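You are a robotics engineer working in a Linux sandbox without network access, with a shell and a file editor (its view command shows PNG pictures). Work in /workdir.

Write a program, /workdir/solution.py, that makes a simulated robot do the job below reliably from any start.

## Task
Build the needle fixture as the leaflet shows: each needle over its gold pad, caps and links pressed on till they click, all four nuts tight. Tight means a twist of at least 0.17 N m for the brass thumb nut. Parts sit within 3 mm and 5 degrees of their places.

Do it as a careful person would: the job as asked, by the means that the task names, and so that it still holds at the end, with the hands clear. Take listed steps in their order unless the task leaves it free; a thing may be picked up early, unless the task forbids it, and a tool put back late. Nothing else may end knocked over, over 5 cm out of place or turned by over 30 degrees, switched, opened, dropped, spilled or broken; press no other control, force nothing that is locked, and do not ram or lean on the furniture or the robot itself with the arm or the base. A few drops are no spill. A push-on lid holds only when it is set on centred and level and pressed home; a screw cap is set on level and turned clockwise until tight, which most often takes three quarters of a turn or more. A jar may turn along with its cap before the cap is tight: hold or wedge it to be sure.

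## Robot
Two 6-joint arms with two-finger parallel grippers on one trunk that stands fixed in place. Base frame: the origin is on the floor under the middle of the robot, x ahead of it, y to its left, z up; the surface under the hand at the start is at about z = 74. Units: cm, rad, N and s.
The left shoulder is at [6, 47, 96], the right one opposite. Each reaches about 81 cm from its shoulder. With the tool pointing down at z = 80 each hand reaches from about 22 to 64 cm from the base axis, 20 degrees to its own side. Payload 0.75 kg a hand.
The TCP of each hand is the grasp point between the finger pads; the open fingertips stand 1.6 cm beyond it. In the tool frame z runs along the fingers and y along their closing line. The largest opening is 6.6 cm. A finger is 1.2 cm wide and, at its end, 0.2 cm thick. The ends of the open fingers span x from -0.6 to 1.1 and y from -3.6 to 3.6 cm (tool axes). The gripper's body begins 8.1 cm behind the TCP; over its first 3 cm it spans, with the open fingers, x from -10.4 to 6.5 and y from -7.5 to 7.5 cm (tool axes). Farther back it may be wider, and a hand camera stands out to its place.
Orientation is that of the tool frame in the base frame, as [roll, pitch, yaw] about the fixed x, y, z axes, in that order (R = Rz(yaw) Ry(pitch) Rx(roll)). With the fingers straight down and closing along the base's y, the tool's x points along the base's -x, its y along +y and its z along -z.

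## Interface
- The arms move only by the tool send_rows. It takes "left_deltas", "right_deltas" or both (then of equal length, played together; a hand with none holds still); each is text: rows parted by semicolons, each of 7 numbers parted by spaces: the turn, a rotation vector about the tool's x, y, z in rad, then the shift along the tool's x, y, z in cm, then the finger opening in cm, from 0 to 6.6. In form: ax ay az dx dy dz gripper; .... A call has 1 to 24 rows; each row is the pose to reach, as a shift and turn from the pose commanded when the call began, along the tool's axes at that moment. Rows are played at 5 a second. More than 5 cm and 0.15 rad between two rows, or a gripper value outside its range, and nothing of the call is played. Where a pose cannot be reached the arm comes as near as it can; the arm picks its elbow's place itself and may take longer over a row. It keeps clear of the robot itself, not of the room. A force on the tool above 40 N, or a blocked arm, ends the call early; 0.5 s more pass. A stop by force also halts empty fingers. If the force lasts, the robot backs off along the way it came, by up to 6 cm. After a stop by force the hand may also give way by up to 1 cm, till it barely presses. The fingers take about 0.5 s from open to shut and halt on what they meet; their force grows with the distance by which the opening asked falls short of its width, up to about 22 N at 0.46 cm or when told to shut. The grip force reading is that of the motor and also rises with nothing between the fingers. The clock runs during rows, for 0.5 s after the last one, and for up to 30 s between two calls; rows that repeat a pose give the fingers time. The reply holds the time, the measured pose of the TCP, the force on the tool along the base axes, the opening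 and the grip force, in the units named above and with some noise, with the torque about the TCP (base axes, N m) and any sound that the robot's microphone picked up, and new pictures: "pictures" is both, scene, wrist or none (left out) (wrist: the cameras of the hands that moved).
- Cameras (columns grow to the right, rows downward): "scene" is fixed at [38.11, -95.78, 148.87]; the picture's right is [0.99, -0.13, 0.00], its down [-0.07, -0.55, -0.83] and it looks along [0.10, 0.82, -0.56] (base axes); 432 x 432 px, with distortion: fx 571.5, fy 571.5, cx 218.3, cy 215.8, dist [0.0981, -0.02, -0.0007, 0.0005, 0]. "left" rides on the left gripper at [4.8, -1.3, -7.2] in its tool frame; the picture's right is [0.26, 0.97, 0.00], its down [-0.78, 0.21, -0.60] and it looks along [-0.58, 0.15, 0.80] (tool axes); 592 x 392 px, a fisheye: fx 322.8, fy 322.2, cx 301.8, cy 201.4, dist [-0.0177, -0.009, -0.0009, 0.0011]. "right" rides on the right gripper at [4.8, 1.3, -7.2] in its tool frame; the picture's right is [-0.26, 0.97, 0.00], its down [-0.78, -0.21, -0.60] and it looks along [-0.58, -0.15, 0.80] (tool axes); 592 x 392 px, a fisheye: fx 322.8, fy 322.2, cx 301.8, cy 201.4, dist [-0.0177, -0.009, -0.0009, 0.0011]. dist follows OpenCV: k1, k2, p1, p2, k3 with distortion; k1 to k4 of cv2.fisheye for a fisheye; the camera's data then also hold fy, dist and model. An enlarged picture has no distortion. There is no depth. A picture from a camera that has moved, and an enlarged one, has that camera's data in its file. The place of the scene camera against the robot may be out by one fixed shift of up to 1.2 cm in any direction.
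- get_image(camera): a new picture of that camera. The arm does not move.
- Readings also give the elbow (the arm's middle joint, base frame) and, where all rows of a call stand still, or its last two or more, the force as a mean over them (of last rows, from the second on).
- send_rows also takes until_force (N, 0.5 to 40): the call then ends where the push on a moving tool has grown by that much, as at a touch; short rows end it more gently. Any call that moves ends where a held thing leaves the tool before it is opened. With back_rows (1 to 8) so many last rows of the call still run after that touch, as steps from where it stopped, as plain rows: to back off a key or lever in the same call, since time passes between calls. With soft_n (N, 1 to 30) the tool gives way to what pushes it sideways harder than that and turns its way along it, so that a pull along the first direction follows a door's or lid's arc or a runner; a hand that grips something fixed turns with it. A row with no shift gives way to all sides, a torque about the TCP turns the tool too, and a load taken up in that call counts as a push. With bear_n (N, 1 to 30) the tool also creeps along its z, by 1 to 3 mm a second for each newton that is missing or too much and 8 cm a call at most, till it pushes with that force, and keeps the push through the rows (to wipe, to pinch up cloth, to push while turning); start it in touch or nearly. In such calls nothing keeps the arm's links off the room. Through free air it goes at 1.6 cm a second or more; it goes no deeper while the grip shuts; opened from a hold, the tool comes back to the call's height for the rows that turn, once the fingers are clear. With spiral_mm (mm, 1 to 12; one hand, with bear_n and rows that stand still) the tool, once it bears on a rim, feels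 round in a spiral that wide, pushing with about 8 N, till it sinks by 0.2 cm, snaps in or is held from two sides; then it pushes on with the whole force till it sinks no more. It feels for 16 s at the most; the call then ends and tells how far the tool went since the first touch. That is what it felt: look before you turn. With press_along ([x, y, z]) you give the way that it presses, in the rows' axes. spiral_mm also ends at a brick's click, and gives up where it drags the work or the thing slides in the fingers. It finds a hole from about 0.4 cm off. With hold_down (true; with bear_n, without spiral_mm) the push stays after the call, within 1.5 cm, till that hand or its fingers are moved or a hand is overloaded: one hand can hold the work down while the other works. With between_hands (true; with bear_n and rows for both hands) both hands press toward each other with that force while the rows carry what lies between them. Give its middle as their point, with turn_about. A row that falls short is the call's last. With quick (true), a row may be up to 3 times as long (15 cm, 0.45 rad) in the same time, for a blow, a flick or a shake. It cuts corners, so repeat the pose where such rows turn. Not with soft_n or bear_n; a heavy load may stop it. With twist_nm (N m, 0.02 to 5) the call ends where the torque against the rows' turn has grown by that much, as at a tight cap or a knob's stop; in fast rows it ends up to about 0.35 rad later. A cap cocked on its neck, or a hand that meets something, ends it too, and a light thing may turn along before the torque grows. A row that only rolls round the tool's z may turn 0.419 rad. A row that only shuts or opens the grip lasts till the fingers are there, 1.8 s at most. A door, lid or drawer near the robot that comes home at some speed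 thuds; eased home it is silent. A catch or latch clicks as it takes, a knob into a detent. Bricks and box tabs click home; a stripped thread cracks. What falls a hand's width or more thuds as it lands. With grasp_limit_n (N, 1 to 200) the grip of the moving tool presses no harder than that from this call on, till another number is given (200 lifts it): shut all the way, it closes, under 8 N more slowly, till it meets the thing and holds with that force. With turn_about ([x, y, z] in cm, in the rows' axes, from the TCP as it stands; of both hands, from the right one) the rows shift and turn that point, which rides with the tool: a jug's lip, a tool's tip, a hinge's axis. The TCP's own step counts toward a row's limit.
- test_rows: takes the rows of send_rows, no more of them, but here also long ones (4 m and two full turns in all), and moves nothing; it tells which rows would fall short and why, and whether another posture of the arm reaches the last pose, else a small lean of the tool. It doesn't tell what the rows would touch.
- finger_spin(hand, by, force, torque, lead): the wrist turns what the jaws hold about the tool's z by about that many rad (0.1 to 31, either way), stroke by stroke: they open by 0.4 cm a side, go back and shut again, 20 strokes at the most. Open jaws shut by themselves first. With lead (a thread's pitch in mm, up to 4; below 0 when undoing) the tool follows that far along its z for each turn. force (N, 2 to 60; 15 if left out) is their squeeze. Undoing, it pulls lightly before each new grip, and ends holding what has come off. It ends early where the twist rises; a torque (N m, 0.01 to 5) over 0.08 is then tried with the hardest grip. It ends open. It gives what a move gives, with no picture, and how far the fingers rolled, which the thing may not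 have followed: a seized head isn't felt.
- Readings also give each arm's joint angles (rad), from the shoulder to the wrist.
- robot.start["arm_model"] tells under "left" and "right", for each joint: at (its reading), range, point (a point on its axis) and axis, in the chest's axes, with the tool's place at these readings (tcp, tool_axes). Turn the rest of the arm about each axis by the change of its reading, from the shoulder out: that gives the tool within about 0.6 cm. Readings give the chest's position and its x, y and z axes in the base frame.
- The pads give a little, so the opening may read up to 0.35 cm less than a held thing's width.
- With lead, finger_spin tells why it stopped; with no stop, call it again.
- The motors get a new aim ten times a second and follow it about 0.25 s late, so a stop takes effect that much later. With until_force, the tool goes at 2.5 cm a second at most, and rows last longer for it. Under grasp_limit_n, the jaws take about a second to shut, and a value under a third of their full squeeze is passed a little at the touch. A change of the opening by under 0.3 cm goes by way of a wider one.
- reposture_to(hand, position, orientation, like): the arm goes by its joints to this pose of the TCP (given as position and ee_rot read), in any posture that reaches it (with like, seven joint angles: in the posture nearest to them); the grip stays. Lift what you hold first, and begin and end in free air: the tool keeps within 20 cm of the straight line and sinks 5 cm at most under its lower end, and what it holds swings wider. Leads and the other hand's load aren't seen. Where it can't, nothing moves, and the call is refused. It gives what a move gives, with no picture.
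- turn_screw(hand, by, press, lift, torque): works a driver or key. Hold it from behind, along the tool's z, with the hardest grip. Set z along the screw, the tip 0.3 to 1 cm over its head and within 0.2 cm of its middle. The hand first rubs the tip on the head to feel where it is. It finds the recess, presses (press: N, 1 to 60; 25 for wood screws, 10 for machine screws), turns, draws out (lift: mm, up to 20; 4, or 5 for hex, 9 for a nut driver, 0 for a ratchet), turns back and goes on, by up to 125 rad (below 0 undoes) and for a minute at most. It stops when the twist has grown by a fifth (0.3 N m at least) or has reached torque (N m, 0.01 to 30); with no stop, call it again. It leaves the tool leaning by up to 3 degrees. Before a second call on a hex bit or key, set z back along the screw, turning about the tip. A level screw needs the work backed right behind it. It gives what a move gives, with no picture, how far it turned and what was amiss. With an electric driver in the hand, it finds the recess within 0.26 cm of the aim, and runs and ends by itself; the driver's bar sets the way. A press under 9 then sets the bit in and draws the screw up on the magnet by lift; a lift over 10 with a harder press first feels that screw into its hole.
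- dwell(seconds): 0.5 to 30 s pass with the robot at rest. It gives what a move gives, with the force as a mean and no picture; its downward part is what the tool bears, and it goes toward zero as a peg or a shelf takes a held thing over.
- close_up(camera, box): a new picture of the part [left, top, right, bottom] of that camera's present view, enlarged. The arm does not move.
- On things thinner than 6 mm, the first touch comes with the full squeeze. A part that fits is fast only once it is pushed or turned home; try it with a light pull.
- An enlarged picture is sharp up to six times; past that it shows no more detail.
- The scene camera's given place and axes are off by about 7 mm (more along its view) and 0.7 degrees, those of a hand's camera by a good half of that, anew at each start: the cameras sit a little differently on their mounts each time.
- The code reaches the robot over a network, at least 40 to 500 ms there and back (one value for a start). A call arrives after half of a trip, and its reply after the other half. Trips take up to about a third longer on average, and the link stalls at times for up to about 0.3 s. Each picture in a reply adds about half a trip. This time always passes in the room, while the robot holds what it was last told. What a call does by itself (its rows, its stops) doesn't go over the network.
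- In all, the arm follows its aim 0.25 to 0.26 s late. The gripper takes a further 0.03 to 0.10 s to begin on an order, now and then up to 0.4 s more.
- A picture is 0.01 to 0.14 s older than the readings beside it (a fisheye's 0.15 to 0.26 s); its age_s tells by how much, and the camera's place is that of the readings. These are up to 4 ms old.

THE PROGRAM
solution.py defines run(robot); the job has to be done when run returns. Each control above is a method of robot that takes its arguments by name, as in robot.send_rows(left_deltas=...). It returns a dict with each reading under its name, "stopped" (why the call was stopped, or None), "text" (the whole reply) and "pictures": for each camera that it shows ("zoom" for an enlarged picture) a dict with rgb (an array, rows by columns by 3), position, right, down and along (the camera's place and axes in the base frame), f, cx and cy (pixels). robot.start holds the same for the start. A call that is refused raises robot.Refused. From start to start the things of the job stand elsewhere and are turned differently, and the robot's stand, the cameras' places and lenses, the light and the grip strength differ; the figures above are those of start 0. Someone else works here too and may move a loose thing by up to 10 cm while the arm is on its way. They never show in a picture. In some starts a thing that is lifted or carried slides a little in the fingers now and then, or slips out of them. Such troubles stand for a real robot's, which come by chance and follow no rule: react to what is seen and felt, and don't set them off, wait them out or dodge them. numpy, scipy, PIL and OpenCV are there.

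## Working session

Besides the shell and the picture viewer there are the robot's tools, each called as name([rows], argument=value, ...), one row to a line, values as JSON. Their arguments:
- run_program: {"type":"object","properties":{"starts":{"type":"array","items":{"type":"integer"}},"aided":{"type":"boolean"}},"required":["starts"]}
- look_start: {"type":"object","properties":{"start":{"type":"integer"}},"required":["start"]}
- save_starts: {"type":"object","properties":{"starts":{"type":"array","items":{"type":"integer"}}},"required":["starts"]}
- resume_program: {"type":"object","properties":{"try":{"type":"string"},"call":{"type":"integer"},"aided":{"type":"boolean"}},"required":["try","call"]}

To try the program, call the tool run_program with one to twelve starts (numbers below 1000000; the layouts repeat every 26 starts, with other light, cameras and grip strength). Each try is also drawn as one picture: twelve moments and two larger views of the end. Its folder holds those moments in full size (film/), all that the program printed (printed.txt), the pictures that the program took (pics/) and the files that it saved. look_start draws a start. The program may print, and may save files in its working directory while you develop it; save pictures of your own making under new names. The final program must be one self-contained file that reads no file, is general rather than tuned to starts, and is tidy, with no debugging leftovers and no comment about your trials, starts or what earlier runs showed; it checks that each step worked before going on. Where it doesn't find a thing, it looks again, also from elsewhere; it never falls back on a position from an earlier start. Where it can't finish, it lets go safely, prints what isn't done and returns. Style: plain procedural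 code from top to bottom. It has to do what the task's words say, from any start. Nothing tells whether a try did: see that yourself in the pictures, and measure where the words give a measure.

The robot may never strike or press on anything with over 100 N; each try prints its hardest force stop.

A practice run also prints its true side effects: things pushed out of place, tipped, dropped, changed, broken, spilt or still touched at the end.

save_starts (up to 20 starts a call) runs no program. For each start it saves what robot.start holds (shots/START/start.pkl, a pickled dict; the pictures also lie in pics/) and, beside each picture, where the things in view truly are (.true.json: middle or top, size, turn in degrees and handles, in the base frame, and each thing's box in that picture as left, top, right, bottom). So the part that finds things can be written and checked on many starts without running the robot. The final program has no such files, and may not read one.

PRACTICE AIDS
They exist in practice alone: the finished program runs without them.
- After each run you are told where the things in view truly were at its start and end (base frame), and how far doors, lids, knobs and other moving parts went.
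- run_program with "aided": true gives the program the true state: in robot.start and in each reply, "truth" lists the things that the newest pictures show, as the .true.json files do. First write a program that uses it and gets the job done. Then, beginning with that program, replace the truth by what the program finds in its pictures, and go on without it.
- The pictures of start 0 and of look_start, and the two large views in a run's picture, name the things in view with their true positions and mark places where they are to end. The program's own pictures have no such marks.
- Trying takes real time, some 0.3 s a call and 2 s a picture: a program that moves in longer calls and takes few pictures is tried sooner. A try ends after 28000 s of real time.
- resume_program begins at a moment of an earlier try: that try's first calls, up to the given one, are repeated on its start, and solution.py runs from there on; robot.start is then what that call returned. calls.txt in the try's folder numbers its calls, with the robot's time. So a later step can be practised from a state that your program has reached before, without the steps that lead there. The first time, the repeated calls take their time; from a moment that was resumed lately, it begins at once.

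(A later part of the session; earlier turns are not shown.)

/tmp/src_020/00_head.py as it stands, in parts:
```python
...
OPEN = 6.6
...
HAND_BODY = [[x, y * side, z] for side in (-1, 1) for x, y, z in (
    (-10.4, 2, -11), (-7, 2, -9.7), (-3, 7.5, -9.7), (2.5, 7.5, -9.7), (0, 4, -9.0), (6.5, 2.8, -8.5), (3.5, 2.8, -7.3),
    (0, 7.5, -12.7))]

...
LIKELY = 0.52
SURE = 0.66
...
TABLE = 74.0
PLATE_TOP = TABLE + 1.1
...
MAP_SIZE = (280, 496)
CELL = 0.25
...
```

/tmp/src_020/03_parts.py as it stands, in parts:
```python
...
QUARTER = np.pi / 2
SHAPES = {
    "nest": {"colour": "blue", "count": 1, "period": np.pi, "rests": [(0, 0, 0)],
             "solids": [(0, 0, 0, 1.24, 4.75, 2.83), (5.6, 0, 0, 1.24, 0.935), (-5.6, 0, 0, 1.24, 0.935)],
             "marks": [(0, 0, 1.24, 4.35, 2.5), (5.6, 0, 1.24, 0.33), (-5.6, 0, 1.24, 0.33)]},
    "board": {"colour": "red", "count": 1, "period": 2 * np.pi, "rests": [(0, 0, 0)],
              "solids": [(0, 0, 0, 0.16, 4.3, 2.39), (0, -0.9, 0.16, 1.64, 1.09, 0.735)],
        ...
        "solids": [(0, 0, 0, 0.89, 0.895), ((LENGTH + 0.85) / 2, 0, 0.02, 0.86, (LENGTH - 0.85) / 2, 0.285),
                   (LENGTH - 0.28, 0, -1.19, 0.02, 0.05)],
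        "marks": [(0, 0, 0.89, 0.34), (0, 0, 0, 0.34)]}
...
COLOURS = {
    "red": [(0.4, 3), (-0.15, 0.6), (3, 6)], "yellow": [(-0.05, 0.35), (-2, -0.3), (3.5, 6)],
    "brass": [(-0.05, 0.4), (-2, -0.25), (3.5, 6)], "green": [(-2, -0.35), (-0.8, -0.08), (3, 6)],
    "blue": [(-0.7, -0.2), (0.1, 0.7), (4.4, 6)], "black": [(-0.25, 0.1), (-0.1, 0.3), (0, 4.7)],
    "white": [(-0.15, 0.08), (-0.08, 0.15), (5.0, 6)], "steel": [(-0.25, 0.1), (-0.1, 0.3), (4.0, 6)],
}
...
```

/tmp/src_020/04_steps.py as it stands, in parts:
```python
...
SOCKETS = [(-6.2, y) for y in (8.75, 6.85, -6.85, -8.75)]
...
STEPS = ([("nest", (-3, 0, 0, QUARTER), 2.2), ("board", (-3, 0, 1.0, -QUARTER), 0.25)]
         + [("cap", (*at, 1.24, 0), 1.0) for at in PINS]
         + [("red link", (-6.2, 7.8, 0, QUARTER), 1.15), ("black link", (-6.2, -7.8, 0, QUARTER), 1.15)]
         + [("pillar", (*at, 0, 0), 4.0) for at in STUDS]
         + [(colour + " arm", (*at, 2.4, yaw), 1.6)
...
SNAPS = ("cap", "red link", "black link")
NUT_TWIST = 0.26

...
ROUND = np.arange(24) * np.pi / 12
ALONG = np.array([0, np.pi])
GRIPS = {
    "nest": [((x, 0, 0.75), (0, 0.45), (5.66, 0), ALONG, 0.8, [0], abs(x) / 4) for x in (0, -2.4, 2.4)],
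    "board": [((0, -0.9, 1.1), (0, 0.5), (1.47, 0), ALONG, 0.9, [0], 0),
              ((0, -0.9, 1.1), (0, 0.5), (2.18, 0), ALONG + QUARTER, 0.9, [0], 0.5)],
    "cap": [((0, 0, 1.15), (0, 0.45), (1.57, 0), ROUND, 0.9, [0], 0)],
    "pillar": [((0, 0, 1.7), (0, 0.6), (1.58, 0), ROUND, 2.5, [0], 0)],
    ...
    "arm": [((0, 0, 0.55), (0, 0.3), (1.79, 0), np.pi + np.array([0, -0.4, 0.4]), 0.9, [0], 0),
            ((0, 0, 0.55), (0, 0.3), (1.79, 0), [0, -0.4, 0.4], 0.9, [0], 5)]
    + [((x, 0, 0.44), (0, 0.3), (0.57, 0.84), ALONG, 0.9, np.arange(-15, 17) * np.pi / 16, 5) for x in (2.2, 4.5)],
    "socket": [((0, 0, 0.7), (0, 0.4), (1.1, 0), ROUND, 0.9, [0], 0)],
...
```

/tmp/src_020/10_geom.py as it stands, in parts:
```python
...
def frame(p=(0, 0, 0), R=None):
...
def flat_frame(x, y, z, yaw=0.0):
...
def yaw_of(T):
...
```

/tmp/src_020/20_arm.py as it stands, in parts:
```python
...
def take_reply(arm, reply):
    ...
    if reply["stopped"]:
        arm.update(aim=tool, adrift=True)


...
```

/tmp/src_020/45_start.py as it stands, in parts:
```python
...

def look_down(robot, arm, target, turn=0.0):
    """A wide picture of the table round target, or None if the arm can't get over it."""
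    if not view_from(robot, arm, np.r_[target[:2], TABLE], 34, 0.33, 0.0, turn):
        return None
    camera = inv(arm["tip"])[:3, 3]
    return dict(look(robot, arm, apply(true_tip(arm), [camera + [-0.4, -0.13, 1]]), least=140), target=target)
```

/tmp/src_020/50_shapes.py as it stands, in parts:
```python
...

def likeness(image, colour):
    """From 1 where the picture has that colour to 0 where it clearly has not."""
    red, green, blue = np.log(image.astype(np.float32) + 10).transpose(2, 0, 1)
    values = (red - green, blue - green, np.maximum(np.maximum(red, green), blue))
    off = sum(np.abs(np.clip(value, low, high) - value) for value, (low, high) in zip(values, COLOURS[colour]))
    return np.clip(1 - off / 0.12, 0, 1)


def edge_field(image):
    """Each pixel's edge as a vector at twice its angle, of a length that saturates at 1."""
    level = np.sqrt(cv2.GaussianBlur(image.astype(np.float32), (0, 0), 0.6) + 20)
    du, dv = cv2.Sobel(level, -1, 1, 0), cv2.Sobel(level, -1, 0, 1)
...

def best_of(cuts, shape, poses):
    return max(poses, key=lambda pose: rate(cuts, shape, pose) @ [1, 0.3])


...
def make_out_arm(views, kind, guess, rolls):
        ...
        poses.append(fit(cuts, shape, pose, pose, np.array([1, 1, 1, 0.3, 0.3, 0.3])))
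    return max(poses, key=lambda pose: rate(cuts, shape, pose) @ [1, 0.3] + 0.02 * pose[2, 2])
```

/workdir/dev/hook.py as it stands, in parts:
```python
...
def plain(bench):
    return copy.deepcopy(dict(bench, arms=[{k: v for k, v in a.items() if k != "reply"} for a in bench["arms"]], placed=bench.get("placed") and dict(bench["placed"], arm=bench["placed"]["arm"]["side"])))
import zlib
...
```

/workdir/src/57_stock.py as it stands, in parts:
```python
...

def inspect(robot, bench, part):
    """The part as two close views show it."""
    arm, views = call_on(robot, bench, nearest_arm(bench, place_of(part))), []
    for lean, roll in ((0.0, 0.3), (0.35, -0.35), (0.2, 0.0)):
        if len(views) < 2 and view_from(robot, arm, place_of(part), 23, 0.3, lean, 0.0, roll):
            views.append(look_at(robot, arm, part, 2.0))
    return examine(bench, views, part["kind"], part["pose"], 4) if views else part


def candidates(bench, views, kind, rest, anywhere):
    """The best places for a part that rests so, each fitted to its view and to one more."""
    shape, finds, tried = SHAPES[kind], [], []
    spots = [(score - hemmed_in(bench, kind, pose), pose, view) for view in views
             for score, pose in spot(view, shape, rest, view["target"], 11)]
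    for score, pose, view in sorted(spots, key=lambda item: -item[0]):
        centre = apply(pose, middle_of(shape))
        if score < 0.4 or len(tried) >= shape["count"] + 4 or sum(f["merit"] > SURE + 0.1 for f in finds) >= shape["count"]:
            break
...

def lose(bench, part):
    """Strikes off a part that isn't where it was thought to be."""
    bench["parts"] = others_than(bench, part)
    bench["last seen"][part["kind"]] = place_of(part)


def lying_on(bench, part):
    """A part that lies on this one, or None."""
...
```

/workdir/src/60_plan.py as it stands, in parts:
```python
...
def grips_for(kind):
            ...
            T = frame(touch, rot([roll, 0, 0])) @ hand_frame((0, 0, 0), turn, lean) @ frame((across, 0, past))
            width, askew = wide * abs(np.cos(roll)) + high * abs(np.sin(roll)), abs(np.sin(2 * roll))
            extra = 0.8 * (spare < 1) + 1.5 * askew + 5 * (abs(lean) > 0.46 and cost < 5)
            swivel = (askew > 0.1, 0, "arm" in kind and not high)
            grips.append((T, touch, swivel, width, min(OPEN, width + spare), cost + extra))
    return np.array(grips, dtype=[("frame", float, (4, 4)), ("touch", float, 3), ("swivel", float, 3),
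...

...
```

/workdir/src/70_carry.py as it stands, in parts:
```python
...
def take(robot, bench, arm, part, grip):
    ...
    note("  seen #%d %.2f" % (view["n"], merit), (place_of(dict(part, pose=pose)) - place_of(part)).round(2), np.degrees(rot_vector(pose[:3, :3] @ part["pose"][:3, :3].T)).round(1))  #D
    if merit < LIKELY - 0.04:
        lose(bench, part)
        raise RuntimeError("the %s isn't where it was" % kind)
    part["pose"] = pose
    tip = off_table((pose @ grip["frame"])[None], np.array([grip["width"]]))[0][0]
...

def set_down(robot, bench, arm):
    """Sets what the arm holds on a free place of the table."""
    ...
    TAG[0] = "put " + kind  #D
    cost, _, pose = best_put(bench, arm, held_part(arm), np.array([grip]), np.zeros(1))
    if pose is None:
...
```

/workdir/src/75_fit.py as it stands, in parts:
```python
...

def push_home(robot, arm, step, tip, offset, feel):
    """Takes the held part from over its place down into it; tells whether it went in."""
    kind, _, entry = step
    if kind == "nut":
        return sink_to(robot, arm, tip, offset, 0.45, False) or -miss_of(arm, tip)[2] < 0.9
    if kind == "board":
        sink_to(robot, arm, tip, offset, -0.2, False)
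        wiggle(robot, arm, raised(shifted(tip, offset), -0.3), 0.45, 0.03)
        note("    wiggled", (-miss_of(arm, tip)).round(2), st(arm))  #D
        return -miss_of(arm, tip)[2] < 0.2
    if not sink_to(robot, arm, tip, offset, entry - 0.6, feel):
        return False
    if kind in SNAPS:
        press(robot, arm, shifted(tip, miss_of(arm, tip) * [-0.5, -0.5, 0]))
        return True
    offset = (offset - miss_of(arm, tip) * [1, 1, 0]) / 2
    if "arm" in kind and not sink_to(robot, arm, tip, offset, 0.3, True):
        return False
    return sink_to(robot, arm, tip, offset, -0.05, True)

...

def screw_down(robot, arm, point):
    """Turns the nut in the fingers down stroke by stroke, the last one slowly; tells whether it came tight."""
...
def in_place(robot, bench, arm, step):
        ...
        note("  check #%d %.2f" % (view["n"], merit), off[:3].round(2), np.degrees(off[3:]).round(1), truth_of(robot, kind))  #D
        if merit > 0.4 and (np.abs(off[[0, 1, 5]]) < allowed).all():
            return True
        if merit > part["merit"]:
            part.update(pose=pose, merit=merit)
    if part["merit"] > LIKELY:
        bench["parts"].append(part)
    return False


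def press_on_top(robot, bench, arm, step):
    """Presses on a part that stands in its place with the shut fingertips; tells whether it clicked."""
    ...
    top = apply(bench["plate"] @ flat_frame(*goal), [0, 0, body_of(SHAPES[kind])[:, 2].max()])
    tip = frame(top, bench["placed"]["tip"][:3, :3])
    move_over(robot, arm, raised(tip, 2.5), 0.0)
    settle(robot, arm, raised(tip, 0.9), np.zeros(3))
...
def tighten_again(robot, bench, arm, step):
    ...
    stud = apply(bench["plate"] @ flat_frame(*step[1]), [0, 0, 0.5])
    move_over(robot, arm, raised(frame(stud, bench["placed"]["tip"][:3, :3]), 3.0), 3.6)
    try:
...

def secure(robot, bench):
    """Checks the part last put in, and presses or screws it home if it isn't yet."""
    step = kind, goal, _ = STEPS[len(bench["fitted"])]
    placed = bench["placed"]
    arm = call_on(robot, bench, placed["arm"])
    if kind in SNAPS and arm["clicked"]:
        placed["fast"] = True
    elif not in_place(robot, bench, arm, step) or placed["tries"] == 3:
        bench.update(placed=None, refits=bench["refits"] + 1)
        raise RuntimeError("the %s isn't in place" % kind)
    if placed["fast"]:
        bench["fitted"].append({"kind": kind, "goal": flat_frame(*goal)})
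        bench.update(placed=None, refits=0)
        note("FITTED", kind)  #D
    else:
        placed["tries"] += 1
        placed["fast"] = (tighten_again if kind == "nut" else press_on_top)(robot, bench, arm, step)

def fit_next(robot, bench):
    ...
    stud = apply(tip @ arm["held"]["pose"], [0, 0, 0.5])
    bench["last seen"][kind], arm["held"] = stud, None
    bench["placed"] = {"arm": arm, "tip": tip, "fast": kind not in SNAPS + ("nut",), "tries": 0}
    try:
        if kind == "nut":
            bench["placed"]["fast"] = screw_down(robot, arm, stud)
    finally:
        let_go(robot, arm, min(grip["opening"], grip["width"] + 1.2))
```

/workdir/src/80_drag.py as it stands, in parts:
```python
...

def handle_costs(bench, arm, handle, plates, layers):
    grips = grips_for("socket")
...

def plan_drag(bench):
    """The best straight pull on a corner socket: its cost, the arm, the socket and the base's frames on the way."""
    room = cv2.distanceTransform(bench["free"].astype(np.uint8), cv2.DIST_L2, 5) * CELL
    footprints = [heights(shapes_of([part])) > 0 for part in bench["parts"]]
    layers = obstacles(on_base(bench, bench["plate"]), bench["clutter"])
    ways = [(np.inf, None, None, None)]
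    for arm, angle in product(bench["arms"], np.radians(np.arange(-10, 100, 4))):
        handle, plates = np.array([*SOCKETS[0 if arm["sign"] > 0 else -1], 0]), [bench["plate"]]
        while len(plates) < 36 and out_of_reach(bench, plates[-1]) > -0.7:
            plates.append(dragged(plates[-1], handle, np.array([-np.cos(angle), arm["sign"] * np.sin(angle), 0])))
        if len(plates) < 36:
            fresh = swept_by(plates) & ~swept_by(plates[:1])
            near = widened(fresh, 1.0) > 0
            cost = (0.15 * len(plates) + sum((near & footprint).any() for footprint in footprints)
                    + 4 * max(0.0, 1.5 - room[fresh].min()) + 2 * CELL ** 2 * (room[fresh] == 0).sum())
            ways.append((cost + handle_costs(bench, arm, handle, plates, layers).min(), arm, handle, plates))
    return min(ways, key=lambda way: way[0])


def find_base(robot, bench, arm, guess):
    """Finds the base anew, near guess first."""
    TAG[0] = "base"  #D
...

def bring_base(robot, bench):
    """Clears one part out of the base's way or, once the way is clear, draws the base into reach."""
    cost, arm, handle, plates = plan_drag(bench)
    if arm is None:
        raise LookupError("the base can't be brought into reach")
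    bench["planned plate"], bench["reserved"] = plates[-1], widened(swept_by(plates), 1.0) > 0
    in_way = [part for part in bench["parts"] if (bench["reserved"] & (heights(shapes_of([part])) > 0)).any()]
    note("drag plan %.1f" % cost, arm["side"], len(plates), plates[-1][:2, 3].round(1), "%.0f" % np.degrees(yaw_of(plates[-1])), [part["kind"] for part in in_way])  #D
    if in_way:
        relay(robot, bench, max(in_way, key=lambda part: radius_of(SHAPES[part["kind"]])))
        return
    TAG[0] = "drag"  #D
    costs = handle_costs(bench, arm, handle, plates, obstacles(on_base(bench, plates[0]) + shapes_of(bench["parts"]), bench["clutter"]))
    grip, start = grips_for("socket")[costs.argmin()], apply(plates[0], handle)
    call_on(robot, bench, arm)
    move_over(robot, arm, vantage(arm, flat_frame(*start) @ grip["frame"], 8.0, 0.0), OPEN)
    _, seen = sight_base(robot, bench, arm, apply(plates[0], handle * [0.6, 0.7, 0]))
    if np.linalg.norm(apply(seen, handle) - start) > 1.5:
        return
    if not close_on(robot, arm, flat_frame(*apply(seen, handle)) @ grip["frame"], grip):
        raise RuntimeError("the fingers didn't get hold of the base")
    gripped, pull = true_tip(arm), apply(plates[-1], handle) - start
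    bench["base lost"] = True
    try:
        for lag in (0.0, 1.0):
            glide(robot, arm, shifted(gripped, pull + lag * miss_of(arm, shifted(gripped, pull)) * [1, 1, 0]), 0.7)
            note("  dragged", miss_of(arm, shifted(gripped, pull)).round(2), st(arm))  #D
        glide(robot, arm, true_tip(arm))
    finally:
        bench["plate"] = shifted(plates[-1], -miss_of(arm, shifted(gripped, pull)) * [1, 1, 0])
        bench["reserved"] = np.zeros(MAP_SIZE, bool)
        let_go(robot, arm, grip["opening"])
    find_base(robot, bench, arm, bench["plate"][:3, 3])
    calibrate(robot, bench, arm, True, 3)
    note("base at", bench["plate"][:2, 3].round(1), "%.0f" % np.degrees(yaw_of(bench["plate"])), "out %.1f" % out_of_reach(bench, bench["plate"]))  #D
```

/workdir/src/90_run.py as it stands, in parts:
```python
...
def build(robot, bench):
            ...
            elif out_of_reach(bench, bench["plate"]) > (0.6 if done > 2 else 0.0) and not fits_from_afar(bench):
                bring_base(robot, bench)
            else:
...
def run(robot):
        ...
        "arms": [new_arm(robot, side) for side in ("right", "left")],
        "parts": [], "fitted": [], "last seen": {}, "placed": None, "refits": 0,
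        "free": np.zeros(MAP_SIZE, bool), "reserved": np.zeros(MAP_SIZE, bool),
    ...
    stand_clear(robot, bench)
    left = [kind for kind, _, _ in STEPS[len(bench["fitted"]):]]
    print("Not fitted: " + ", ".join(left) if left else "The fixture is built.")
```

```bash
cd /workdir/dev; cat > e21.py <<'EOF'
from ed import *
# 1 stops
sub('20_arm.py', '''        arm.update(aim=tool, adrift=True)''', '''        arm.update(aim=forward(arm, lead(arm, arm["q"], 0))[0], adrift=True)''')
# 7 look_down
fn('45_start.py', 'look_down', '''
def look_down(robot, arm, target, turn=0.0):
    """A wide picture of the table round target, or None if the arm can't get over it."""
    target = np.r_[target[:2], TABLE]
    if not view_from(robot, arm, target, 34, 0.33, 0.0, turn):
        return None
    return dict(look(robot, arm, [target], least=140), target=target)
''')
# 8 black
fn('50_shapes.py', 'likeness', '''
def likeness(image, colour):
    """From 1 where the picture has that colour to 0 where it clearly has not; black is judged against what is round it."""
    red, green, blue = np.log(image.astype(np.float32) + 10).transpose(2, 0, 1)
    bright = np.maximum(np.maximum(red, green), blue)
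    if colour == "black":
        bright -= max(0.0, np.percentile(bright, 70) - 5.0)
    values = (red - green, blue - green, bright)
    off = sum(np.abs(np.clip(value, low, high) - value) for value, (low, high) in zip(values, COLOURS[colour]))
    return np.clip(1 - off / 0.12, 0, 1)
''')
# 4 way up
sub('50_shapes.py', '''def best_of(cuts, shape, poses):''', '''def wrong_way_up(view, shape, pose):
    """Whether the view shows a needle on an arm's upper face, or none on its lower face."""
    root = shape["solids"][2][0]
    way = apply(inv(pose), view["frame"][:3, 3]) - [root, 0, 0.44]
    x, y = np.mgrid[-1.3:0.11:0.05, -0.12:0.13:0.04].reshape(2, -1)
    pixels = project(view, apply(pose, np.c_[root + x, y, np.full(x.size, 0.44 + 0.42 * np.sign(way[2]))]))
    if abs(way[2]) < 0.7 * np.linalg.norm(way) or not shown(view, pixels).all():
        return False
    level = np.log(sample(softened(view, 0.04 * view["f"] / np.linalg.norm(way)), pixels[None])[0] + 10.0)
    blotch = np.percentile(np.abs(level - np.median(level, axis=0)).max(axis=1)[x > -0.15], 70)
    note("    blotch %.2f up %.2f" % (blotch, way[2] / np.linalg.norm(way)))  #D
    return blotch > 0.2 if way[2] > 0 else blotch < 0.1


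def best_of(cuts, shape, poses):''')
sub('50_shapes.py', '''    return max(poses, key=lambda pose: rate(cuts, shape, pose) @ [1, 0.3] + 0.02 * pose[2, 2])''',
'''    doubts = [0.08 * sum(wrong_way_up(cut, shape, pose) for cut in cuts) - 0.02 * pose[2, 2] for pose in poses]
    return poses[np.argmax([rate(cuts, shape, pose) @ [1, 0.3] for pose in poses] - np.array(doubts))]''')
sub('03_parts.py', '''(LENGTH - 0.28, 0, -1.19, 0.02, 0.05)''', '''(LENGTH - 0.28, 0, -1.19, 0.02, 0.09)''')
fn('57_stock.py', 'inspect', '''
def inspect(robot, bench, part):
    """The part as two close views show it, in whichever way it rests."""
    kind, centre = part["kind"], place_of(part)
    arm, views = call_on(robot, bench, nearest_arm(bench, centre)), []
    for lean, roll in ((0.0, 0.3), (0.35, -0.35), (0.2, 0.0)):
        if len(views) < 2 and view_from(robot, arm, centre, 23, 0.3, lean, 0.0, roll):
            views.append(look_at(robot, arm, part, 2.0))
    if not views:
        return part
    finds = [examine(bench, views, kind, part["pose"], 4)]
    if finds[0]["merit"] < SURE and "arm" not in kind:
        for rest in SHAPES[kind]["rests"]:
            spots = sorted(spot(views[0], SHAPES[kind], rest, centre, 1.5), key=lambda item: -item[0])
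            finds += [examine(bench, views, kind, pose, 4) for _, pose in spots[:1]]
    return max(finds, key=lambda find: find["merit"])
''')
fn('57_stock.py', 'lose', '''
def lose(bench, part):
    """Strikes off a part that isn't where it was thought to be, so that it is looked for next."""
    bench["parts"] = others_than(bench, part)
    bench["last seen"][part["kind"]] = place_of(part)
    bench["lost"].append(part["kind"])
''')
# 5 grips
sub('04_steps.py', '''ALONG = np.array([0, np.pi])
''', '''ALONG = np.array([0, np.pi])
SIDES = np.arange(4) * QUARTER
''')
sub('04_steps.py', '''    "cap": [((0, 0, 1.15), (0, 0.45), (1.57, 0), ROUND, 0.9, [0], 0)],''',
'''    "cap": [((0, 0, 1.15), (0, 0.45), (1.57, 0), ROUND, 0.9, [0], 0), ((0, 0, 0.12), (0, 0.3), (3.2, 0), ROUND, 3.2, [0], 7)],''')
sub('04_steps.py', '''            ((0, 0, 0.55), (0, 0.3), (1.79, 0), [0, -0.4, 0.4], 0.9, [0], 5)]
    + [((x, 0, 0.44), (0, 0.3), (0.57, 0.84), ALONG, 0.9, np.arange(-15, 17) * np.pi / 16, 5) for x in (2.2, 4.5)],''',
'''            ((0, 0, 0.55), (0, 0.3), (1.79, 0), [0, -0.4, 0.4], 0.9, [0], 5),
            ((0, 0, 0.44), (0, 0.2), (1.79, 0.89), ALONG, 0.9, SIDES[1:], 5),
            ((2.0, 0, 0.44), (0, 0.25), (0.57, 0.84), ALONG, 0.9, SIDES, 6),
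            ((4.5, 0, 0.44), (0, 0.25), (0.57, 0.84), ALONG, 0.9, SIDES, 8)],''')
sub('04_steps.py', 'NUT_TWIST = 0.26', 'NUT_TWIST = 0.21')
sub('00_head.py', '''    (-10.4, 2, -11), (-7, 2, -9.7), (-3, 7.5, -9.7), (2.5, 7.5, -9.7), (0, 4, -9.0), (6.5, 2.8, -8.5), (3.5, 2.8, -7.3),
    (0, 7.5, -12.7))]''', '''    (-10.4, 2, -11), (-7, 2, -9.7), (-3, 7.5, -9.7), (0, 7.5, -9.7), (2.5, 7.5, -9.7), (0, 4, -9.0), (6.5, 2.8, -8.5),
    (3.5, 2.8, -7.3), (0, 7.5, -12.7))]''')
sub('60_plan.py', '''            width, askew = wide * abs(np.cos(roll)) + high * abs(np.sin(roll)), abs(np.sin(2 * roll))
            extra = 0.8 * (spare < 1) + 1.5 * askew + 5 * (abs(lean) > 0.46 and cost < 5)
            swivel = (askew > 0.1, 0, "arm" in kind and not high)
''', '''            width = wide * abs(np.cos(roll)) + high * abs(np.sin(roll))
            extra = 0.8 * (spare < 1) + 5 * (abs(lean) > 0.46 and cost < 5)
            swivel = (0, 0, "arm" in kind and width > 1.5)
''')
fn('60_plan.py', 'best_put', '''
def tipping(tips):
    """Whether one finger lies so far over the other that it tips a part over as the hand draws away."""
    return np.abs(tips[..., 2, 1]) > 0.72


def drawn_aside(tips):
    """The fingertips' frames drawn level toward the lower finger's side."""
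    aside = tips.copy()
    aside[..., :2, 3] -= 5 * tips[..., :2, 1] * tips[..., 2:3, 1]
    return aside


def ways_down(kind):
    """The rests in which a part may be set down, each with the rest that it ends in and a cost."""
    upright = SHAPES[kind]["rests"][0]
    ways = [(upright, upright, 0)]
    for side in (-1, 1):
        lying = (side * QUARTER, 0.07 * ("arm" in kind), 0)
        ways.append((lying, lying, 40))
        if "arm" in kind:
            ways += [((side * 0.7, -0.1, 0), upright, 8), ((side * 2.27, 0.07, 0), lying, 48)]
    return sorted(ways + [((np.pi, 0, 0), (np.pi, 0, 0), 80)], key=lambda way: way[2])


def best_put(bench, arm, part, grips, costs):
    """The cost, the grip and the pose with which a part is best set down on its way to the base."""
    shape, step = SHAPES[part["kind"]], next(step for step in STEPS[len(bench["fitted"]):] if step[0] == part["kind"])
    layers = obstacles(on_base(bench, bench["plate"]) + shapes_of(others_than(bench, part)), bench["clutter"])
    best = (np.inf, None, None)
    for rest, outcome, extra in ways_down(part["kind"]):
        tips = resting(shape, rest) @ grips["frame"]
        some = fewer(np.where((tips[:, 2, 2] < -0.6) & (tipping(tips) == (rest != outcome)), costs, np.inf), 20)
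        if not len(some) or costs[some].min() + extra > best[0] - 3:
            continue
        poses, cramped = free_places(bench, arm, part, rest)
        tips = poses[:, None] @ grips["frame"][some]
        totals = hand_costs(arm, tips, grips[some], layers) + costs[some] + cramped[:, None]
        if rest != outcome:
            totals += hand_costs(arm, drawn_aside(tips), grips[some], layers) + cramped[:, None]
        able = np.isfinite(totals).any(axis=1)
        if able.any():
            poses, totals = poses[able], totals[able]
            ends = poses @ inv(resting(shape, rest)) @ resting(shape, outcome)
            far = np.linalg.norm(poses[:, :2, 3] - place_of(part)[:2], axis=1)
            totals += (onward_costs(bench, step, ends, layers, extra < 20) + extra + 0.02 * far)[:, None]
            i, j = np.unravel_index(totals.argmin(), totals.shape)
            best = min(best, (totals[i, j], grips[some[j]], poses[i]), key=lambda way: way[0])
    return best
''')
# take: way up
sub('70_carry.py', '''    if merit < LIKELY - 0.04:
        lose(bench, part)
        raise RuntimeError("the %s isn't where it was" % kind)
''', '''    if merit < LIKELY - 0.04 or ("arm" in kind and wrong_way_up(view, shape, pose)):
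        lose(bench, part)
        raise RuntimeError("the %s doesn't lie as it did" % kind)
''')
fn('70_carry.py', 'set_down', '''
def laying(arm, pose):
    """The fingertips' frame that lays the held part at pose, or as near to that as the hand may lean."""
    held = arm["held"]
    tip = pose @ inv(held["pose"])
    if tip[2, 2] < -0.59:
        return tip
    tip = pose @ held["grip"]["frame"]
    return raised(tip, TABLE - apply(tip @ held["pose"], body_of(SHAPES[held["kind"]]))[:, 2].min())


def set_down(robot, bench, arm):
    """Sets what the arm holds on a free place of the table, and tips it over there if it is to be righted."""
    kind, grip = arm["held"]["kind"], arm["held"]["grip"]
    TAG[0] = "put " + kind  #D
    way = best_put(bench, arm, held_part(arm), np.array([grip]), np.zeros(1))
    pose = way[2]
    if pose is None:
        raise RuntimeError("no room to set the %s down" % kind)
    note("put", kind, pose[:3, 3].round(1), "lean %.0f cost %.1f" % (np.degrees(lean_of(pose)), way[0]))  #D
    move_over(robot, arm, raised(laying(arm, pose), 3.0))
    check_held(arm, look_at(robot, arm, held_part(arm), 1.0))
    tip = laying(arm, pose)
    glide(robot, arm, raised(tip, -0.05), 0.5)
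    note("  down", miss_of(arm, tip).round(2))  #D
    if miss_of(arm, tip)[2] < -0.8:
        bench["reserved"] = bench["reserved"] | (heights(shapes_of([held_part(arm)])) > 0)
        raise RuntimeError("something lies where the %s was to go" % kind)
    part = {"kind": kind, "pose": shifted(pose, -miss_of(arm, tip) * [1, 1, 0])}
    if tipping(pose @ grip["frame"]):
        arm["held"] = None
        lose(bench, part)
        set_grip(robot, arm, grip["width"] + 0.5)
        glide(robot, arm, drawn_aside(tip), 0.3)
    else:
        bench["parts"].append(part)
        let_go(robot, arm, grip["opening"])
''')
# 10
fn('75_fit.py', 'push_home', '''
def push_home(robot, arm, step, tip, offset, feel):
    """Takes the held part from over its place down into it; tells whether it went in."""
    kind, _, entry = step
    if kind == "nut":
        return sink_to(robot, arm, tip, offset, 0.45, False) or -miss_of(arm, tip)[2] < 0.9
    if kind == "board":
        sink_to(robot, arm, tip, offset, -0.2, False)
        wiggle(robot, arm, raised(shifted(tip, offset), -0.3), 0.4, 0.03)
        note("    wiggled", (-miss_of(arm, tip)).round(2), st(arm))  #D
        return -miss_of(arm, tip)[2] < 0.2
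    if not sink_to(robot, arm, tip, offset, entry - 0.6, feel):
        return False
    if kind in SNAPS:
        press(robot, arm, shifted(tip, miss_of(arm, tip) * [-0.5, -0.5, 0]))
        return True
    offset = (offset - miss_of(arm, tip) * [1, 1, 0]) / 2
    return all(sink_to(robot, arm, tip, offset, height, True) for height in (entry - 1.3, -0.05))
''')
# 2
fn('75_fit.py', 'screw_down', '''
def stroke(robot, arm, stride, twist):
    """Turns the nut in the fingers as far as the wrist goes; tells whether the twist rose by that much first."""
    stopped = roll_to(robot, arm, 2.75, 0.0, stride, twist_nm=twist)
    note("    stroke %.2f q5 %.2f z %.2f" % (stride, arm["q"][5], true_tip(arm)[2, 3] - PLATE_TOP), st(arm))  #D
    return "torque" in (stopped or "")


def screw_down(robot, arm, point):
    """Turns the nut in the fingers down in quick strokes and tight in a slow one; tells whether it came tight."""
    stops = 0
    for _ in range(18):
        if stroke(robot, arm, 0.41, 0.1):
            stops += 1
            roll_to(robot, arm, 1.4, 3.3)
            roll_to(robot, arm, 1.4, 0.0)
            if stroke(robot, arm, 0.1, NUT_TWIST) or stops == 3:
                return True
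        roll_to(robot, arm, -2.75, 3.3)
        if not grip_nut(robot, arm, point):
            return False
    return False
''')
sub('75_fit.py', '''        if merit > 0.4 and (np.abs(off[[0, 1, 5]]) < allowed).all():
            return True
''', '''        if "arm" in kind and wrong_way_up(view, SHAPES[kind], pose):
            pose = rolled(pose, np.pi)
        elif merit > 0.4 and (np.abs(off[[0, 1, 5]]) < allowed).all():
            return True
''')
sub('75_fit.py', '''    if part["merit"] > LIKELY:
        bench["parts"].append(part)
    return False
''', '''    if part["merit"] > LIKELY:
        bench["parts"].append(part)
    else:
        lose(bench, part)
    return False
''')
sub('75_fit.py', '''    tip = frame(top, bench["placed"]["tip"][:3, :3])
''', '''    tip = hand_frame(top, heading_to(arm, top))
    arm["clicked"] = False
''')
sub('75_fit.py', '''raised(frame(stud, bench["placed"]["tip"][:3, :3]), 3.0), 3.6)''', '''raised(hand_frame(stud, heading_to(arm, stud)), 3.0), 3.6)''')
fn('75_fit.py', 'secure', '''
def secure(robot, bench):
    """Checks the part last put in, and presses or screws it home if it isn't yet."""
    step = kind, goal, _ = STEPS[len(bench["fitted"])]
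    placed = bench["placed"]
    arm = call_on(robot, bench, nearest_arm(bench, apply(bench["plate"], goal[:3])))
    if not (kind in SNAPS and placed["fast"]) and not in_place(robot, bench, arm, step):
        bench.update(placed=None, refits=bench["refits"] + 1)
        raise RuntimeError("the %s isn't in place" % kind)
    if placed["fast"] or placed["tries"] == 3:
        bench["fitted"].append({"kind": kind, "goal": flat_frame(*goal), "fast": placed["fast"]})
        bench.update(placed=None, refits=0)
        note("FITTED", kind, placed["fast"])  #D
    else:
        placed["tries"] += 1
        placed["fast"] = (tighten_again if kind == "nut" else press_on_top)(robot, bench, arm, step)
''')
sub('75_fit.py', '''    bench["last seen"][kind], arm["held"] = stud, None
    bench["placed"] = {"arm": arm, "tip": tip, "fast": kind not in SNAPS + ("nut",), "tries": 0}
    try:
        if kind == "nut":
            bench["placed"]["fast"] = screw_down(robot, arm, stud)
    finally:
''', '''    bench["placed"], arm["held"] = {"fast": False, "tries": 0}, None
    try:
        bench["placed"]["fast"] = screw_down(robot, arm, stud) if kind == "nut" else kind not in SNAPS or arm["clicked"]
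    finally:
''')
# 9 drag
fn('80_drag.py', 'handle_costs', '''
def handle_for(bench, arm):
    """The frame and the grips of the corner socket on the arm's side, or of the link once that covers it."""
    for part in bench["fitted"]:
        if "link" in part["kind"] and part["goal"][1, 3] * arm["sign"] > 0:
            return part["goal"], grips_for(part["kind"])
    return flat_frame(*SOCKETS[0 if arm["sign"] > 0 else -1], 0), grips_for("socket")


def room_round(bench, handle, parts):
    fitted = [part for part in bench["fitted"] if part["goal"] is not handle]
    return obstacles(on_base(dict(bench, fitted=fitted), bench["plate"]) + shapes_of(parts), bench["clutter"])


def handle_costs(arm, handle, grips, plates, layers):
    """The cost of each grip for a pull; one finger is best behind the handle."""
    first, last = (plate @ handle @ grips["frame"] for plate in (plates[0], plates[-1]))
    way = ((plates[-1] - plates[0]) @ handle)[:3, 3]
    across = 1 - np.abs(first[:, :3, 1] @ way) / (np.linalg.norm(way) + 1e-9)
    costs = hand_costs(arm, first, grips, layers) + grips["cost"] + 5 * across
    return np.where(margin_of(arm, rough_joints(arm, last)) > 0.1, costs, np.inf)
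''')
fn('80_drag.py', 'plan_drag', '''
def plan_drag(bench):
    """The best straight pull on a corner of the base: its cost, the arm and the base's frames on the way."""
    room = cv2.distanceTransform(bench["free"].astype(np.uint8), cv2.DIST_L2, 5) * CELL
    footprints = [heights(shapes_of([part])) > 0 for part in bench["parts"]]
    ways = [(np.inf, None, None)]
    for arm in bench["arms"]:
        handle, grips = handle_for(bench, arm)
        layers = room_round(bench, handle, [])
        for angle in np.radians(np.arange(-10, 100, 4)):
            plates, way = [bench["plate"]], np.array([-np.cos(angle), arm["sign"] * np.sin(angle), 0])
            while len(plates) < 36 and out_of_reach(bench, plates[-1]) > -1.0:
                plates.append(dragged(plates[-1], handle[:3, 3], way))
            if len(plates) < 36:
                fresh = swept_by(plates) & ~swept_by(plates[:1])
                near = widened(fresh, 1.0) > 0
                cost = (0.15 * len(plates) + sum((near & footprint).any() for footprint in footprints)
                        + 4 * max(0.0, 1.5 - room[fresh].min()) + 2 * CELL ** 2 * (room[fresh] == 0).sum())
                ways.append((cost + handle_costs(arm, handle, grips, plates, layers).min(), arm, plates))
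    return min(ways, key=lambda way: way[0])
''')
fn('80_drag.py', 'bring_base', '''
def bring_base(robot, bench):
    """Clears one part out of the base's way or, once the way is clear, draws the base into reach."""
    cost, arm, plates = plan_drag(bench)
    if not np.isfinite(cost):
        raise LookupError("the base can't be brought into reach")
    bench["planned plate"], bench["reserved"] = plates[-1], widened(swept_by(plates), 1.0) > 0
    ahead = widened(swept_by(plates) & ~swept_by(plates[:1]), 1.0) > 0
    in_way = [part for part in bench["parts"] if (ahead & (heights(shapes_of([part])) > 0)).any()]
    note("drag plan %.1f" % cost, arm["side"], len(plates), plates[-1][:2, 3].round(1), "%.0f" % np.degrees(yaw_of(plates[-1])), [part["kind"] for part in in_way])  #D
    if in_way:
        relay(robot, bench, max(in_way, key=lambda part: radius_of(SHAPES[part["kind"]])))
        return
    TAG[0] = "drag"  #D
    handle, grips = handle_for(bench, arm)
    grip = grips[handle_costs(arm, handle, grips, plates, room_round(bench, handle, bench["parts"])).argmin()]
    call_on(robot, bench, arm)
    move_over(robot, arm, vantage(arm, plates[0] @ handle @ grip["frame"], 8.0, 0.0), OPEN)
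    _, seen = sight_base(robot, bench, arm, apply(plates[0], handle[:3, 3] * [0.6, 0.7, 0]))
    if np.linalg.norm(((seen - plates[0]) @ handle)[:3, 3]) > 1.5:
        return
    if not close_on(robot, arm, bench["plate"] @ handle @ grip["frame"], grip):
        raise RuntimeError("the fingers didn't get hold of the base")
    end = shifted(true_tip(arm), ((plates[-1] - plates[0]) @ handle)[:3, 3] - [0, 0, 0.3])
    bench["base lost"] = True
    try:
        glide(robot, arm, shifted(blend(true_tip(arm), end, 0.1), [0, 0, -0.25]), 0.7)
        for lag in (0.0, 1.0):
            glide(robot, arm, shifted(end, lag * miss_of(arm, end) * [1, 1, 0]), 0.7)
            note("  dragged", miss_of(arm, end).round(2), st(arm))  #D
        glide(robot, arm, true_tip(arm))
    finally:
        bench["plate"] = shifted(plates[-1], -miss_of(arm, end) * [1, 1, 0])
        bench["reserved"] = np.zeros(MAP_SIZE, bool)
        let_go(robot, arm, grip["opening"])
    find_base(robot, bench, arm, bench["plate"][:3, 3])
    calibrate(robot, bench, arm, True, 3)
    note("base at", bench["plate"][:2, 3].round(1), "%.0f" % np.degrees(yaw_of(bench["plate"])), "out %.1f" % out_of_reach(bench, bench["plate"]))  #D
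''')
fn('90_run.py', 'build', '''
def go_on(robot, bench):
    """Does the one thing that is most pressing."""
    free_hands(robot, bench)
    if bench["base lost"]:
        find_base(robot, bench, nearest_arm(bench, bench["plate"][:3, 3]), bench["plate"][:3, 3])
    elif bench["lost"]:
        search(robot, bench, bench["lost"].pop())
    elif out_of_reach(bench, bench["plate"]) > (0.6 if len(bench["fitted"]) > 2 else 0.0) and not fits_from_afar(bench):
        bring_base(robot, bench)
    elif bench["placed"]:
        secure(robot, bench)
    else:
        fit_next(robot, bench)


def build(robot, bench):
    """Goes through the leaflet, trying again after each mishap as long as there is progress."""
    idle = 0
    while len(bench["fitted"]) < len(STEPS) and idle < (30 if len(bench["fitted"]) > 2 else 50):
        done = len(bench["fitted"])
        checkpoint(bench)  #D
        try:
            go_on(robot, bench)
        except (RuntimeError, robot.Refused) as trouble:
            print("Trying again:", trouble)
            note("TROUBLE", trouble)  #D
        idle = 0 if len(bench["fitted"]) > done else idle + 1
''')
sub('90_run.py', '''"last seen": {}, "placed": None''', '''"lost": [], "last seen": {}, "placed": None''')
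sub('90_run.py', '''    left = [kind for kind, _, _ in STEPS[len(bench["fitted"]):]]
    print("Not fitted: " + ", ".join(left) if left else "The fixture is built.")''',
'''    left = [part["kind"] + " (in place, but not felt to be fast)" for part in bench["fitted"] if not part["fast"]]
    left += [kind for kind, _, _ in STEPS[len(bench["fitted"]):]]
    print("Not done: " + ", ".join(left) if left else "The fixture is built.")''')
EOF
python3 e21.py && sed -i 's/, placed=bench.get("placed") and dict(bench\["placed"\], arm=bench\["placed"\]\["arm"\]\["side"\])//' hook.py && ./build.sh; W=170 ./n.sh 020/1 228 380 "settle|sink" | head -70
```

```text
2425 solution.py
228 seen #63 0.79 [0.1 0.2 -0.] [0. 0. -0.]
231 at grip [0.04 0. 0.1]
232 shut 1.47 of 1.58
233 put pillar [32.5 -9.2 74.] lean 0 cost 3.7
235 in hand #64 [0.68 0.64 0.63 0.67] w 1.47 [0.17 -0.06 -0.06 0. 0. -0.]
236 down [-0.02 -0.04 -0.01]
238 drag plan 40.6 right 23 [38.9 4.4] -44 []
240 dots #65 43 [0.01 0.04 0.04] [0. 0. -0.1]
242 at grip [0.26 -0.09 0.26]
243 shut 1.02 of 1.10
246 TROUBLE  24 (right hand): the held thing left the tool
254 drag plan 9.0 right 22 [39.4 -10.9] 3 ['pillar', 'pillar']
254 relay cost 1.2
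254 take pillar right [40.1 -17.9 75.2] lean 0 w 1.58 cost 0.0
259 seen #68 0.79 [-0.1 0.01 0.] [0. 0. 0.]
262 at grip [0.04 -0.01 0.02]
263 shut 1.53 of 1.58
264 put pillar [52.5 -19. 74.] lean 0 cost 1.2
267 in hand #69 [0.77 0.72 0.71 0.71] w 1.49 [0.1 -0.05 0.01 0. -0. -0.]
268 down [-0.03 0.11 -0.02]
270 drag plan 8.0 right 22 [39.4 -10.9] 3 ['pillar']
270 relay cost 1.9
270 take pillar right [32.5 -9.2 75.2] lean 0 w 1.58 cost 0.0
272 seen #70 0.73 [-0.03 -0. -0.] [-0. -0. -0.]
275 at grip [-0.05 -0.17 -0.08]
276 shut 1.43 of 1.58
277 put pillar [39.5 -25.5 74.] lean 0 cost 2.1
279 in hand #71 [0.59 0.68 0.67 0.64] w 1.43 [0.05 -0.03 -0.37 0. -0.2 -0.]
280 down [-0.14 -0.05 -0.21]
282 drag plan 7.0 right 22 [39.4 -10.9] 3 []
284 dots #72 44 [0.08 0.06 0.04] [0.1 -0.1 0.]
286 at grip [-0.12 0.1 -0.12]
287 shut 1.08 of 1.10
290 TROUBLE  12 (right hand): the held thing left the tool
298 drag plan 6.3 right 18 [39. -10.9] 1 []
303 dots #75 29 [0.04 0.04 0.11] [-0. -0.1 -0.]
305 at grip [-0.09 -0.06 0.06]
306 shut 1.12 of 1.10
309 TROUBLE  9 (right hand): the held thing left the tool
317 drag plan 7.0 right 16 [38.3 -11.] -1 []
322 dots #78 24 [-0.02 -0.02 0.02] [-0.1 0.1 -0.]
324 at grip [-0.11 0.11 0.03]
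325 shut 1.07 of 1.10
328 TROUBLE  10 (right hand): the held thing left the tool
333 drag plan 4.5 right 13 [39. -10.7] 0 []
335 dots #81 28 [0.04 0. 0.05] [-0.1 -0. -0.]
337 at grip [-0.07 -0.01 -0.05]
338 shut 1.07 of 1.10
341 TROUBLE  11 (right hand): the held thing left the tool
346 drag plan 5.1 right 10 [38.8 -10.5] -0 []
348 dots #84 29 [-0.03 0.01 0.03] [-0.1 0. -0.]
350 at grip [0.22 -0.05 0.09]
351 shut 1.06 of 1.10
354 TROUBLE  13 (right hand): the held thing left the tool
359 drag plan 5.7 right 7 [38.4 -10.7] -1 []
361 dots #87 29 [-0.01 0.03 0.01] [-0.1 -0. -0.]
363 at grip [0.11 0.12 -0.03]
364 shut 1.06 of 1.10
365 dragged [-0.49 -1.12 -0.35] w 1.05 F [7. 11. -4.] Mz 0.02 
366 dragged [0.07 -0.05 -0.39] w 1.05 F [6. 12. -5.] Mz 0.09 
378 base at [38.9 -9.8] 1 out -0.3
378 direct cap 0.7
378 take cap left [39.4 32.3 74.8] lean 9 w 1.57 cost 0.0
```

```bash
cd /workdir/dev; grep -E "drag plan|base at|dragged" ../runs/020_start1/notes.txt | cut -c1-150 | head -14; for s in 0 5 13 3 12 4 9; do echo == $s; grep -E "drag plan|base at|dragged" ../runs/020_start$s/notes.txt | cut -c1-130 | sed -n '1p;$p'; grep -E "drag plan" ../runs/020_start$s/notes.txt | awk '{printf "%s ", $5}'; echo; done; cat mock.py | head -80
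```

```text
 164  600 drag plan 45.6 right 23 [38.9  4.4] -44 ['cap', 'pillar', 'nut', 'nut', 'black arm']
 178  649 drag plan 44.6 right 23 [38.9  4.4] -44 ['cap', 'pillar', 'nut', 'nut']
 190  688 drag plan 43.6 right 23 [38.9  4.4] -44 ['pillar', 'nut', 'nut']
 207  732 drag plan 42.6 right 23 [38.9  4.4] -44 ['pillar', 'nut']
 222  772 drag plan 41.6 right 23 [38.9  4.4] -44 ['pillar']
 238  815 drag plan 40.6 right 23 [38.9  4.4] -44 []
 254  862 drag plan 9.0 right 22 [ 39.4 -10.9] 3 ['pillar', 'pillar']
 270  909 drag plan 8.0 right 22 [ 39.4 -10.9] 3 ['pillar']
 282  946 drag plan 7.0 right 22 [ 39.4 -10.9] 3 []
 298  986 drag plan 6.3 right 18 [ 39.  -10.9] 1 []
 317 1030 drag plan 7.0 right 16 [ 38.3 -11. ] -1 []
 333 1070 drag plan 4.5 right 13 [ 39.  -10.7] 0 []
 346 1103 drag plan 5.1 right 10 [ 38.8 -10.5] -0 []
 359 1138 drag plan 5.7 right 7 [ 38.4 -10.7] -1 []
== 0
 129  476 drag plan 11.6 right 20 [ 42.1 -13.9] -16 ['cap', 'pillar', 'pillar', 'nut', 'nut', 'nut']
 225  781 base at [ 42.1 -14. ] -17 out -0.9
11.6 10.6 9.6 8.6 7.6 6.6 5.6 
== 5
 156  548 drag plan 10.4 right 19 [ 42.  -13.8] -14 ['cap', 'cap', 'pillar', 'pillar', 'pillar']
 264  871 base at [ 41.5 -12.8] -23 out -0.7
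10.4 9.4 8.4 7.4 6.5 6.5 5.5 4.1 3.0 
== 13
 143  512 drag plan 21.2 right 26 [ 38.2 -10.3] -10 ['cap', 'pillar', 'pillar', 'pillar', 'nut', 'nut', 'nut', 'black link']
 271  905 base at [37.6 -9.2] -2 out -0.7
21.2 20.2 19.2 18.2 17.2 16.2 15.2 14.2 13.2 
== 3
 164  686 drag plan 9.0 right 16 [ 43.9 -15.8] -19 ['cap', 'pillar', 'pillar', 'nut']
 237  943 base at [ 44.  -15.2] -17 out -0.2
9.0 8.0 7.0 6.0 5.0 
== 12
 168  588 drag plan 7.7 right 14 [ 46.1 -19. ] -15 ['pillar', 'nut', 'nut']
 225  764 base at [ 46.2 -19. ] -17 out -0.8
7.7 6.7 5.7 4.7 
== 4
 170  600 drag plan 9.4 right 19 [ 41.7 -13.5] -8 ['pillar', 'nut', 'nut', 'nut']
 272  908 base at [ 40.4 -12.7] -14 out -1.2
9.4 8.4 8.4 7.4 6.5 5.5 5.7 4.7 4.7 
== 9
 148  525 drag plan 18.3 right 26 [37.9 -9.9] -7 ['cap', 'pillar', 'nut', 'nut', 'nut', 'nut']
 252  855 base at [37.1 -9.2] 1 out -0.9
18.3 17.3 16.3 15.3 14.3 13.3 12.3 
from t4 import *
import sol
class Refused(Exception): pass
class Mock:
    Refused=Refused
    def __init__(s,b):
        s.b=b; s.arms={a['side']:a for a in b['arms']}; s.q={k:a['q'].copy() for k,a in s.arms.items()}
        s.aim={k:forward(a,a['q'])[0] for k,a in s.arms.items()}; s.w={k:6.6 for k in s.q}; s.stop={k:0 for k in s.q}; s.t=0; s.strokes=0; s.start=s.reply(); s.low=99
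    def reply(s,stopped=None):
        r=dict(stopped=stopped,text='a snap' ,pictures={})
        for k,a in s.arms.items():
            T=forward(a,s.q[k])[0]
            r.update({k+'_position':T[:3,3],k+'_ee_rot':Rotation.from_matrix(T[:3,:3]).as_euler('xyz'),k+'_joint angles':np.insert(s.q[k],2,0),k+'_grip_width':s.w[k],k+'_contact_force':[0,0,0],k+'_moment':[0,0,0]})
        return r
    def go(s,k,T):
        a=s.arms[k]; q=read_joints(a,T,s.q[k]); q=read_joints(a,T,q); q=np.clip(s.q[k],2*q-lead(a,q,1),2*q-lead(a,q,-1))
        c=np.clip(q,a['range'][:,0],a['range'][:,1])
        if abs(c-q).max()>0.01: print('      RANGE',k,(q-c).round(2),TAG[0])
        s.q[k]=c
    def send_rows(s,pictures=None,twist_nm=None,**k):
        (name,text),=k.items(); k=name.split('_')[0]
        rows=np.array([[float(x) for x in r.split()] for r in text.split(';')]); assert 1<=len(rows)<=24,len(rows)
        prev=np.eye(4); s.t+=0.2*len(rows)+0.8
        for r in rows:
            T=frame(r[3:6],rot(r[:3])); d=frame_step(inv(prev)@T); prev=T
            roll=abs(d[3:5]).max()<1e-3 and abs(d[:3]).max()<1e-3
            if np.linalg.norm(d[:3])>5 or np.linalg.norm(d[3:])>(0.419 if roll else 0.15) or not 0<=r[6]<=6.6: print('      REFUSED',d,r[6],TAG[0]); raise Refused('row')
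        for r in rows:
            T=s.aim[k]@frame(r[3:6],rot(r[:3])); s.go(k,T); s.w[k]=max(r[6],s.stop[k])
        s.aim[k]=T
        if twist_nm:
            s.strokes+=1
            if s.strokes%8 in (7,0): return s.reply('torque')
        return s.reply()
    def reposture_to(s,hand,position,orientation,like):
        s.q[hand]=np.array(like)[JOINTS]; s.aim[hand]=frame(position,Rotation.from_euler('xyz',orientation).as_matrix()); s.go(hand,s.aim[hand]); s.t+=2
        return s.reply()
    def pic(s,k):
        a=s.arms[k]; T=forward(a,s.q[k])[0]@a['mount']; s.t+=2.2
        return dict(a['lens'],rgb=np.zeros((392,592,3),np.uint8),position=T[:3,3],right=T[:3,0],down=T[:3,1],along=T[:3,2])
    def get_image(s,camera): return dict(s.reply(),pictures={camera:s.pic(camera)})
    def close_up(s,camera,box):
        assert 0<=box[0]<box[2]<=592 and 0<=box[1]<box[3]<=392,box
        return dict(s.reply(),pictures={'zoom':s.pic(camera)})
def mock_run(b):
    for a in b['arms']: a.update(reach=upright_reach(a,b['plate'][:3,3]),grip=6.6,width=6.6); a['aim']=forward(a,a['q'])[0]; a.setdefault('table',np.zeros(3))
    b.update({'base lost':False,'placed':None,'refits':0})
    m=Mock(b); robot=Spy(m); SPY[:]=[robot]; BENCH[:]=[b]; NOTES.clear()
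    sol.sight_plate=lambda view,plate,rough=False: dict(frame=inv(plate)@view['frame'],count=50)
    sol.make_out=lambda views,kind,guesses,*a,**k: guesses[0]
    sol.merit_of=lambda *a:0.8
    sol.hunt=lambda cuts,shape,pose,*a,**k: pose
    sol.fit=lambda cuts,shape,pose,*a,**k: pose
    sol.rate=lambda *a: np.array([0.8,0.8])
    sol.cuts_around=lambda *a: []
    sol.examine=lambda bench,views,kind,guess,rolls: dict(kind=kind,pose=guess,merit=0.8)
    def locate(robot,bench,arm,guess): return view_from(robot,arm,guess,36,0.55)
    sol.locate_base=locate
    sol.calibrate=lambda *a:[1]*3
    def search(robot,bench,kind): print('   search',kind); bench['fitted'].append(dict(kind=kind,goal=flat_frame(*STEPS[len(bench['fitted'])][1]))); return True
    sol.search=search
    def close(robot,arm,tip,grip): m.stop[arm['side']]=grip['width']-0.1; return CLOSE(robot,arm,tip,grip)
    sol.close_on=close
    def lg(robot,arm,opening): LET(robot,arm,opening); m.stop[arm['side']]=0
    sol.let_go=lg
    build(robot,b); stand_clear(robot,b)
    print('fitted',len(b['fitted']),'sim time %.0f'%m.t,'calls',robot.calls)
CLOSE,LET=close_on,let_go
if __name__=='__main__':
    for run in sys.argv[1:]:
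        print('==',run); t=time.time()
        mock_run(pickle.load(open('/tmp/bench_014_start%s.pkl'%run,'rb')))
        open('/tmp/notes_%s.txt'%run,'w').write('\n'.join(NOTES)); print('cpu %.0f'%(time.time()-t))
```

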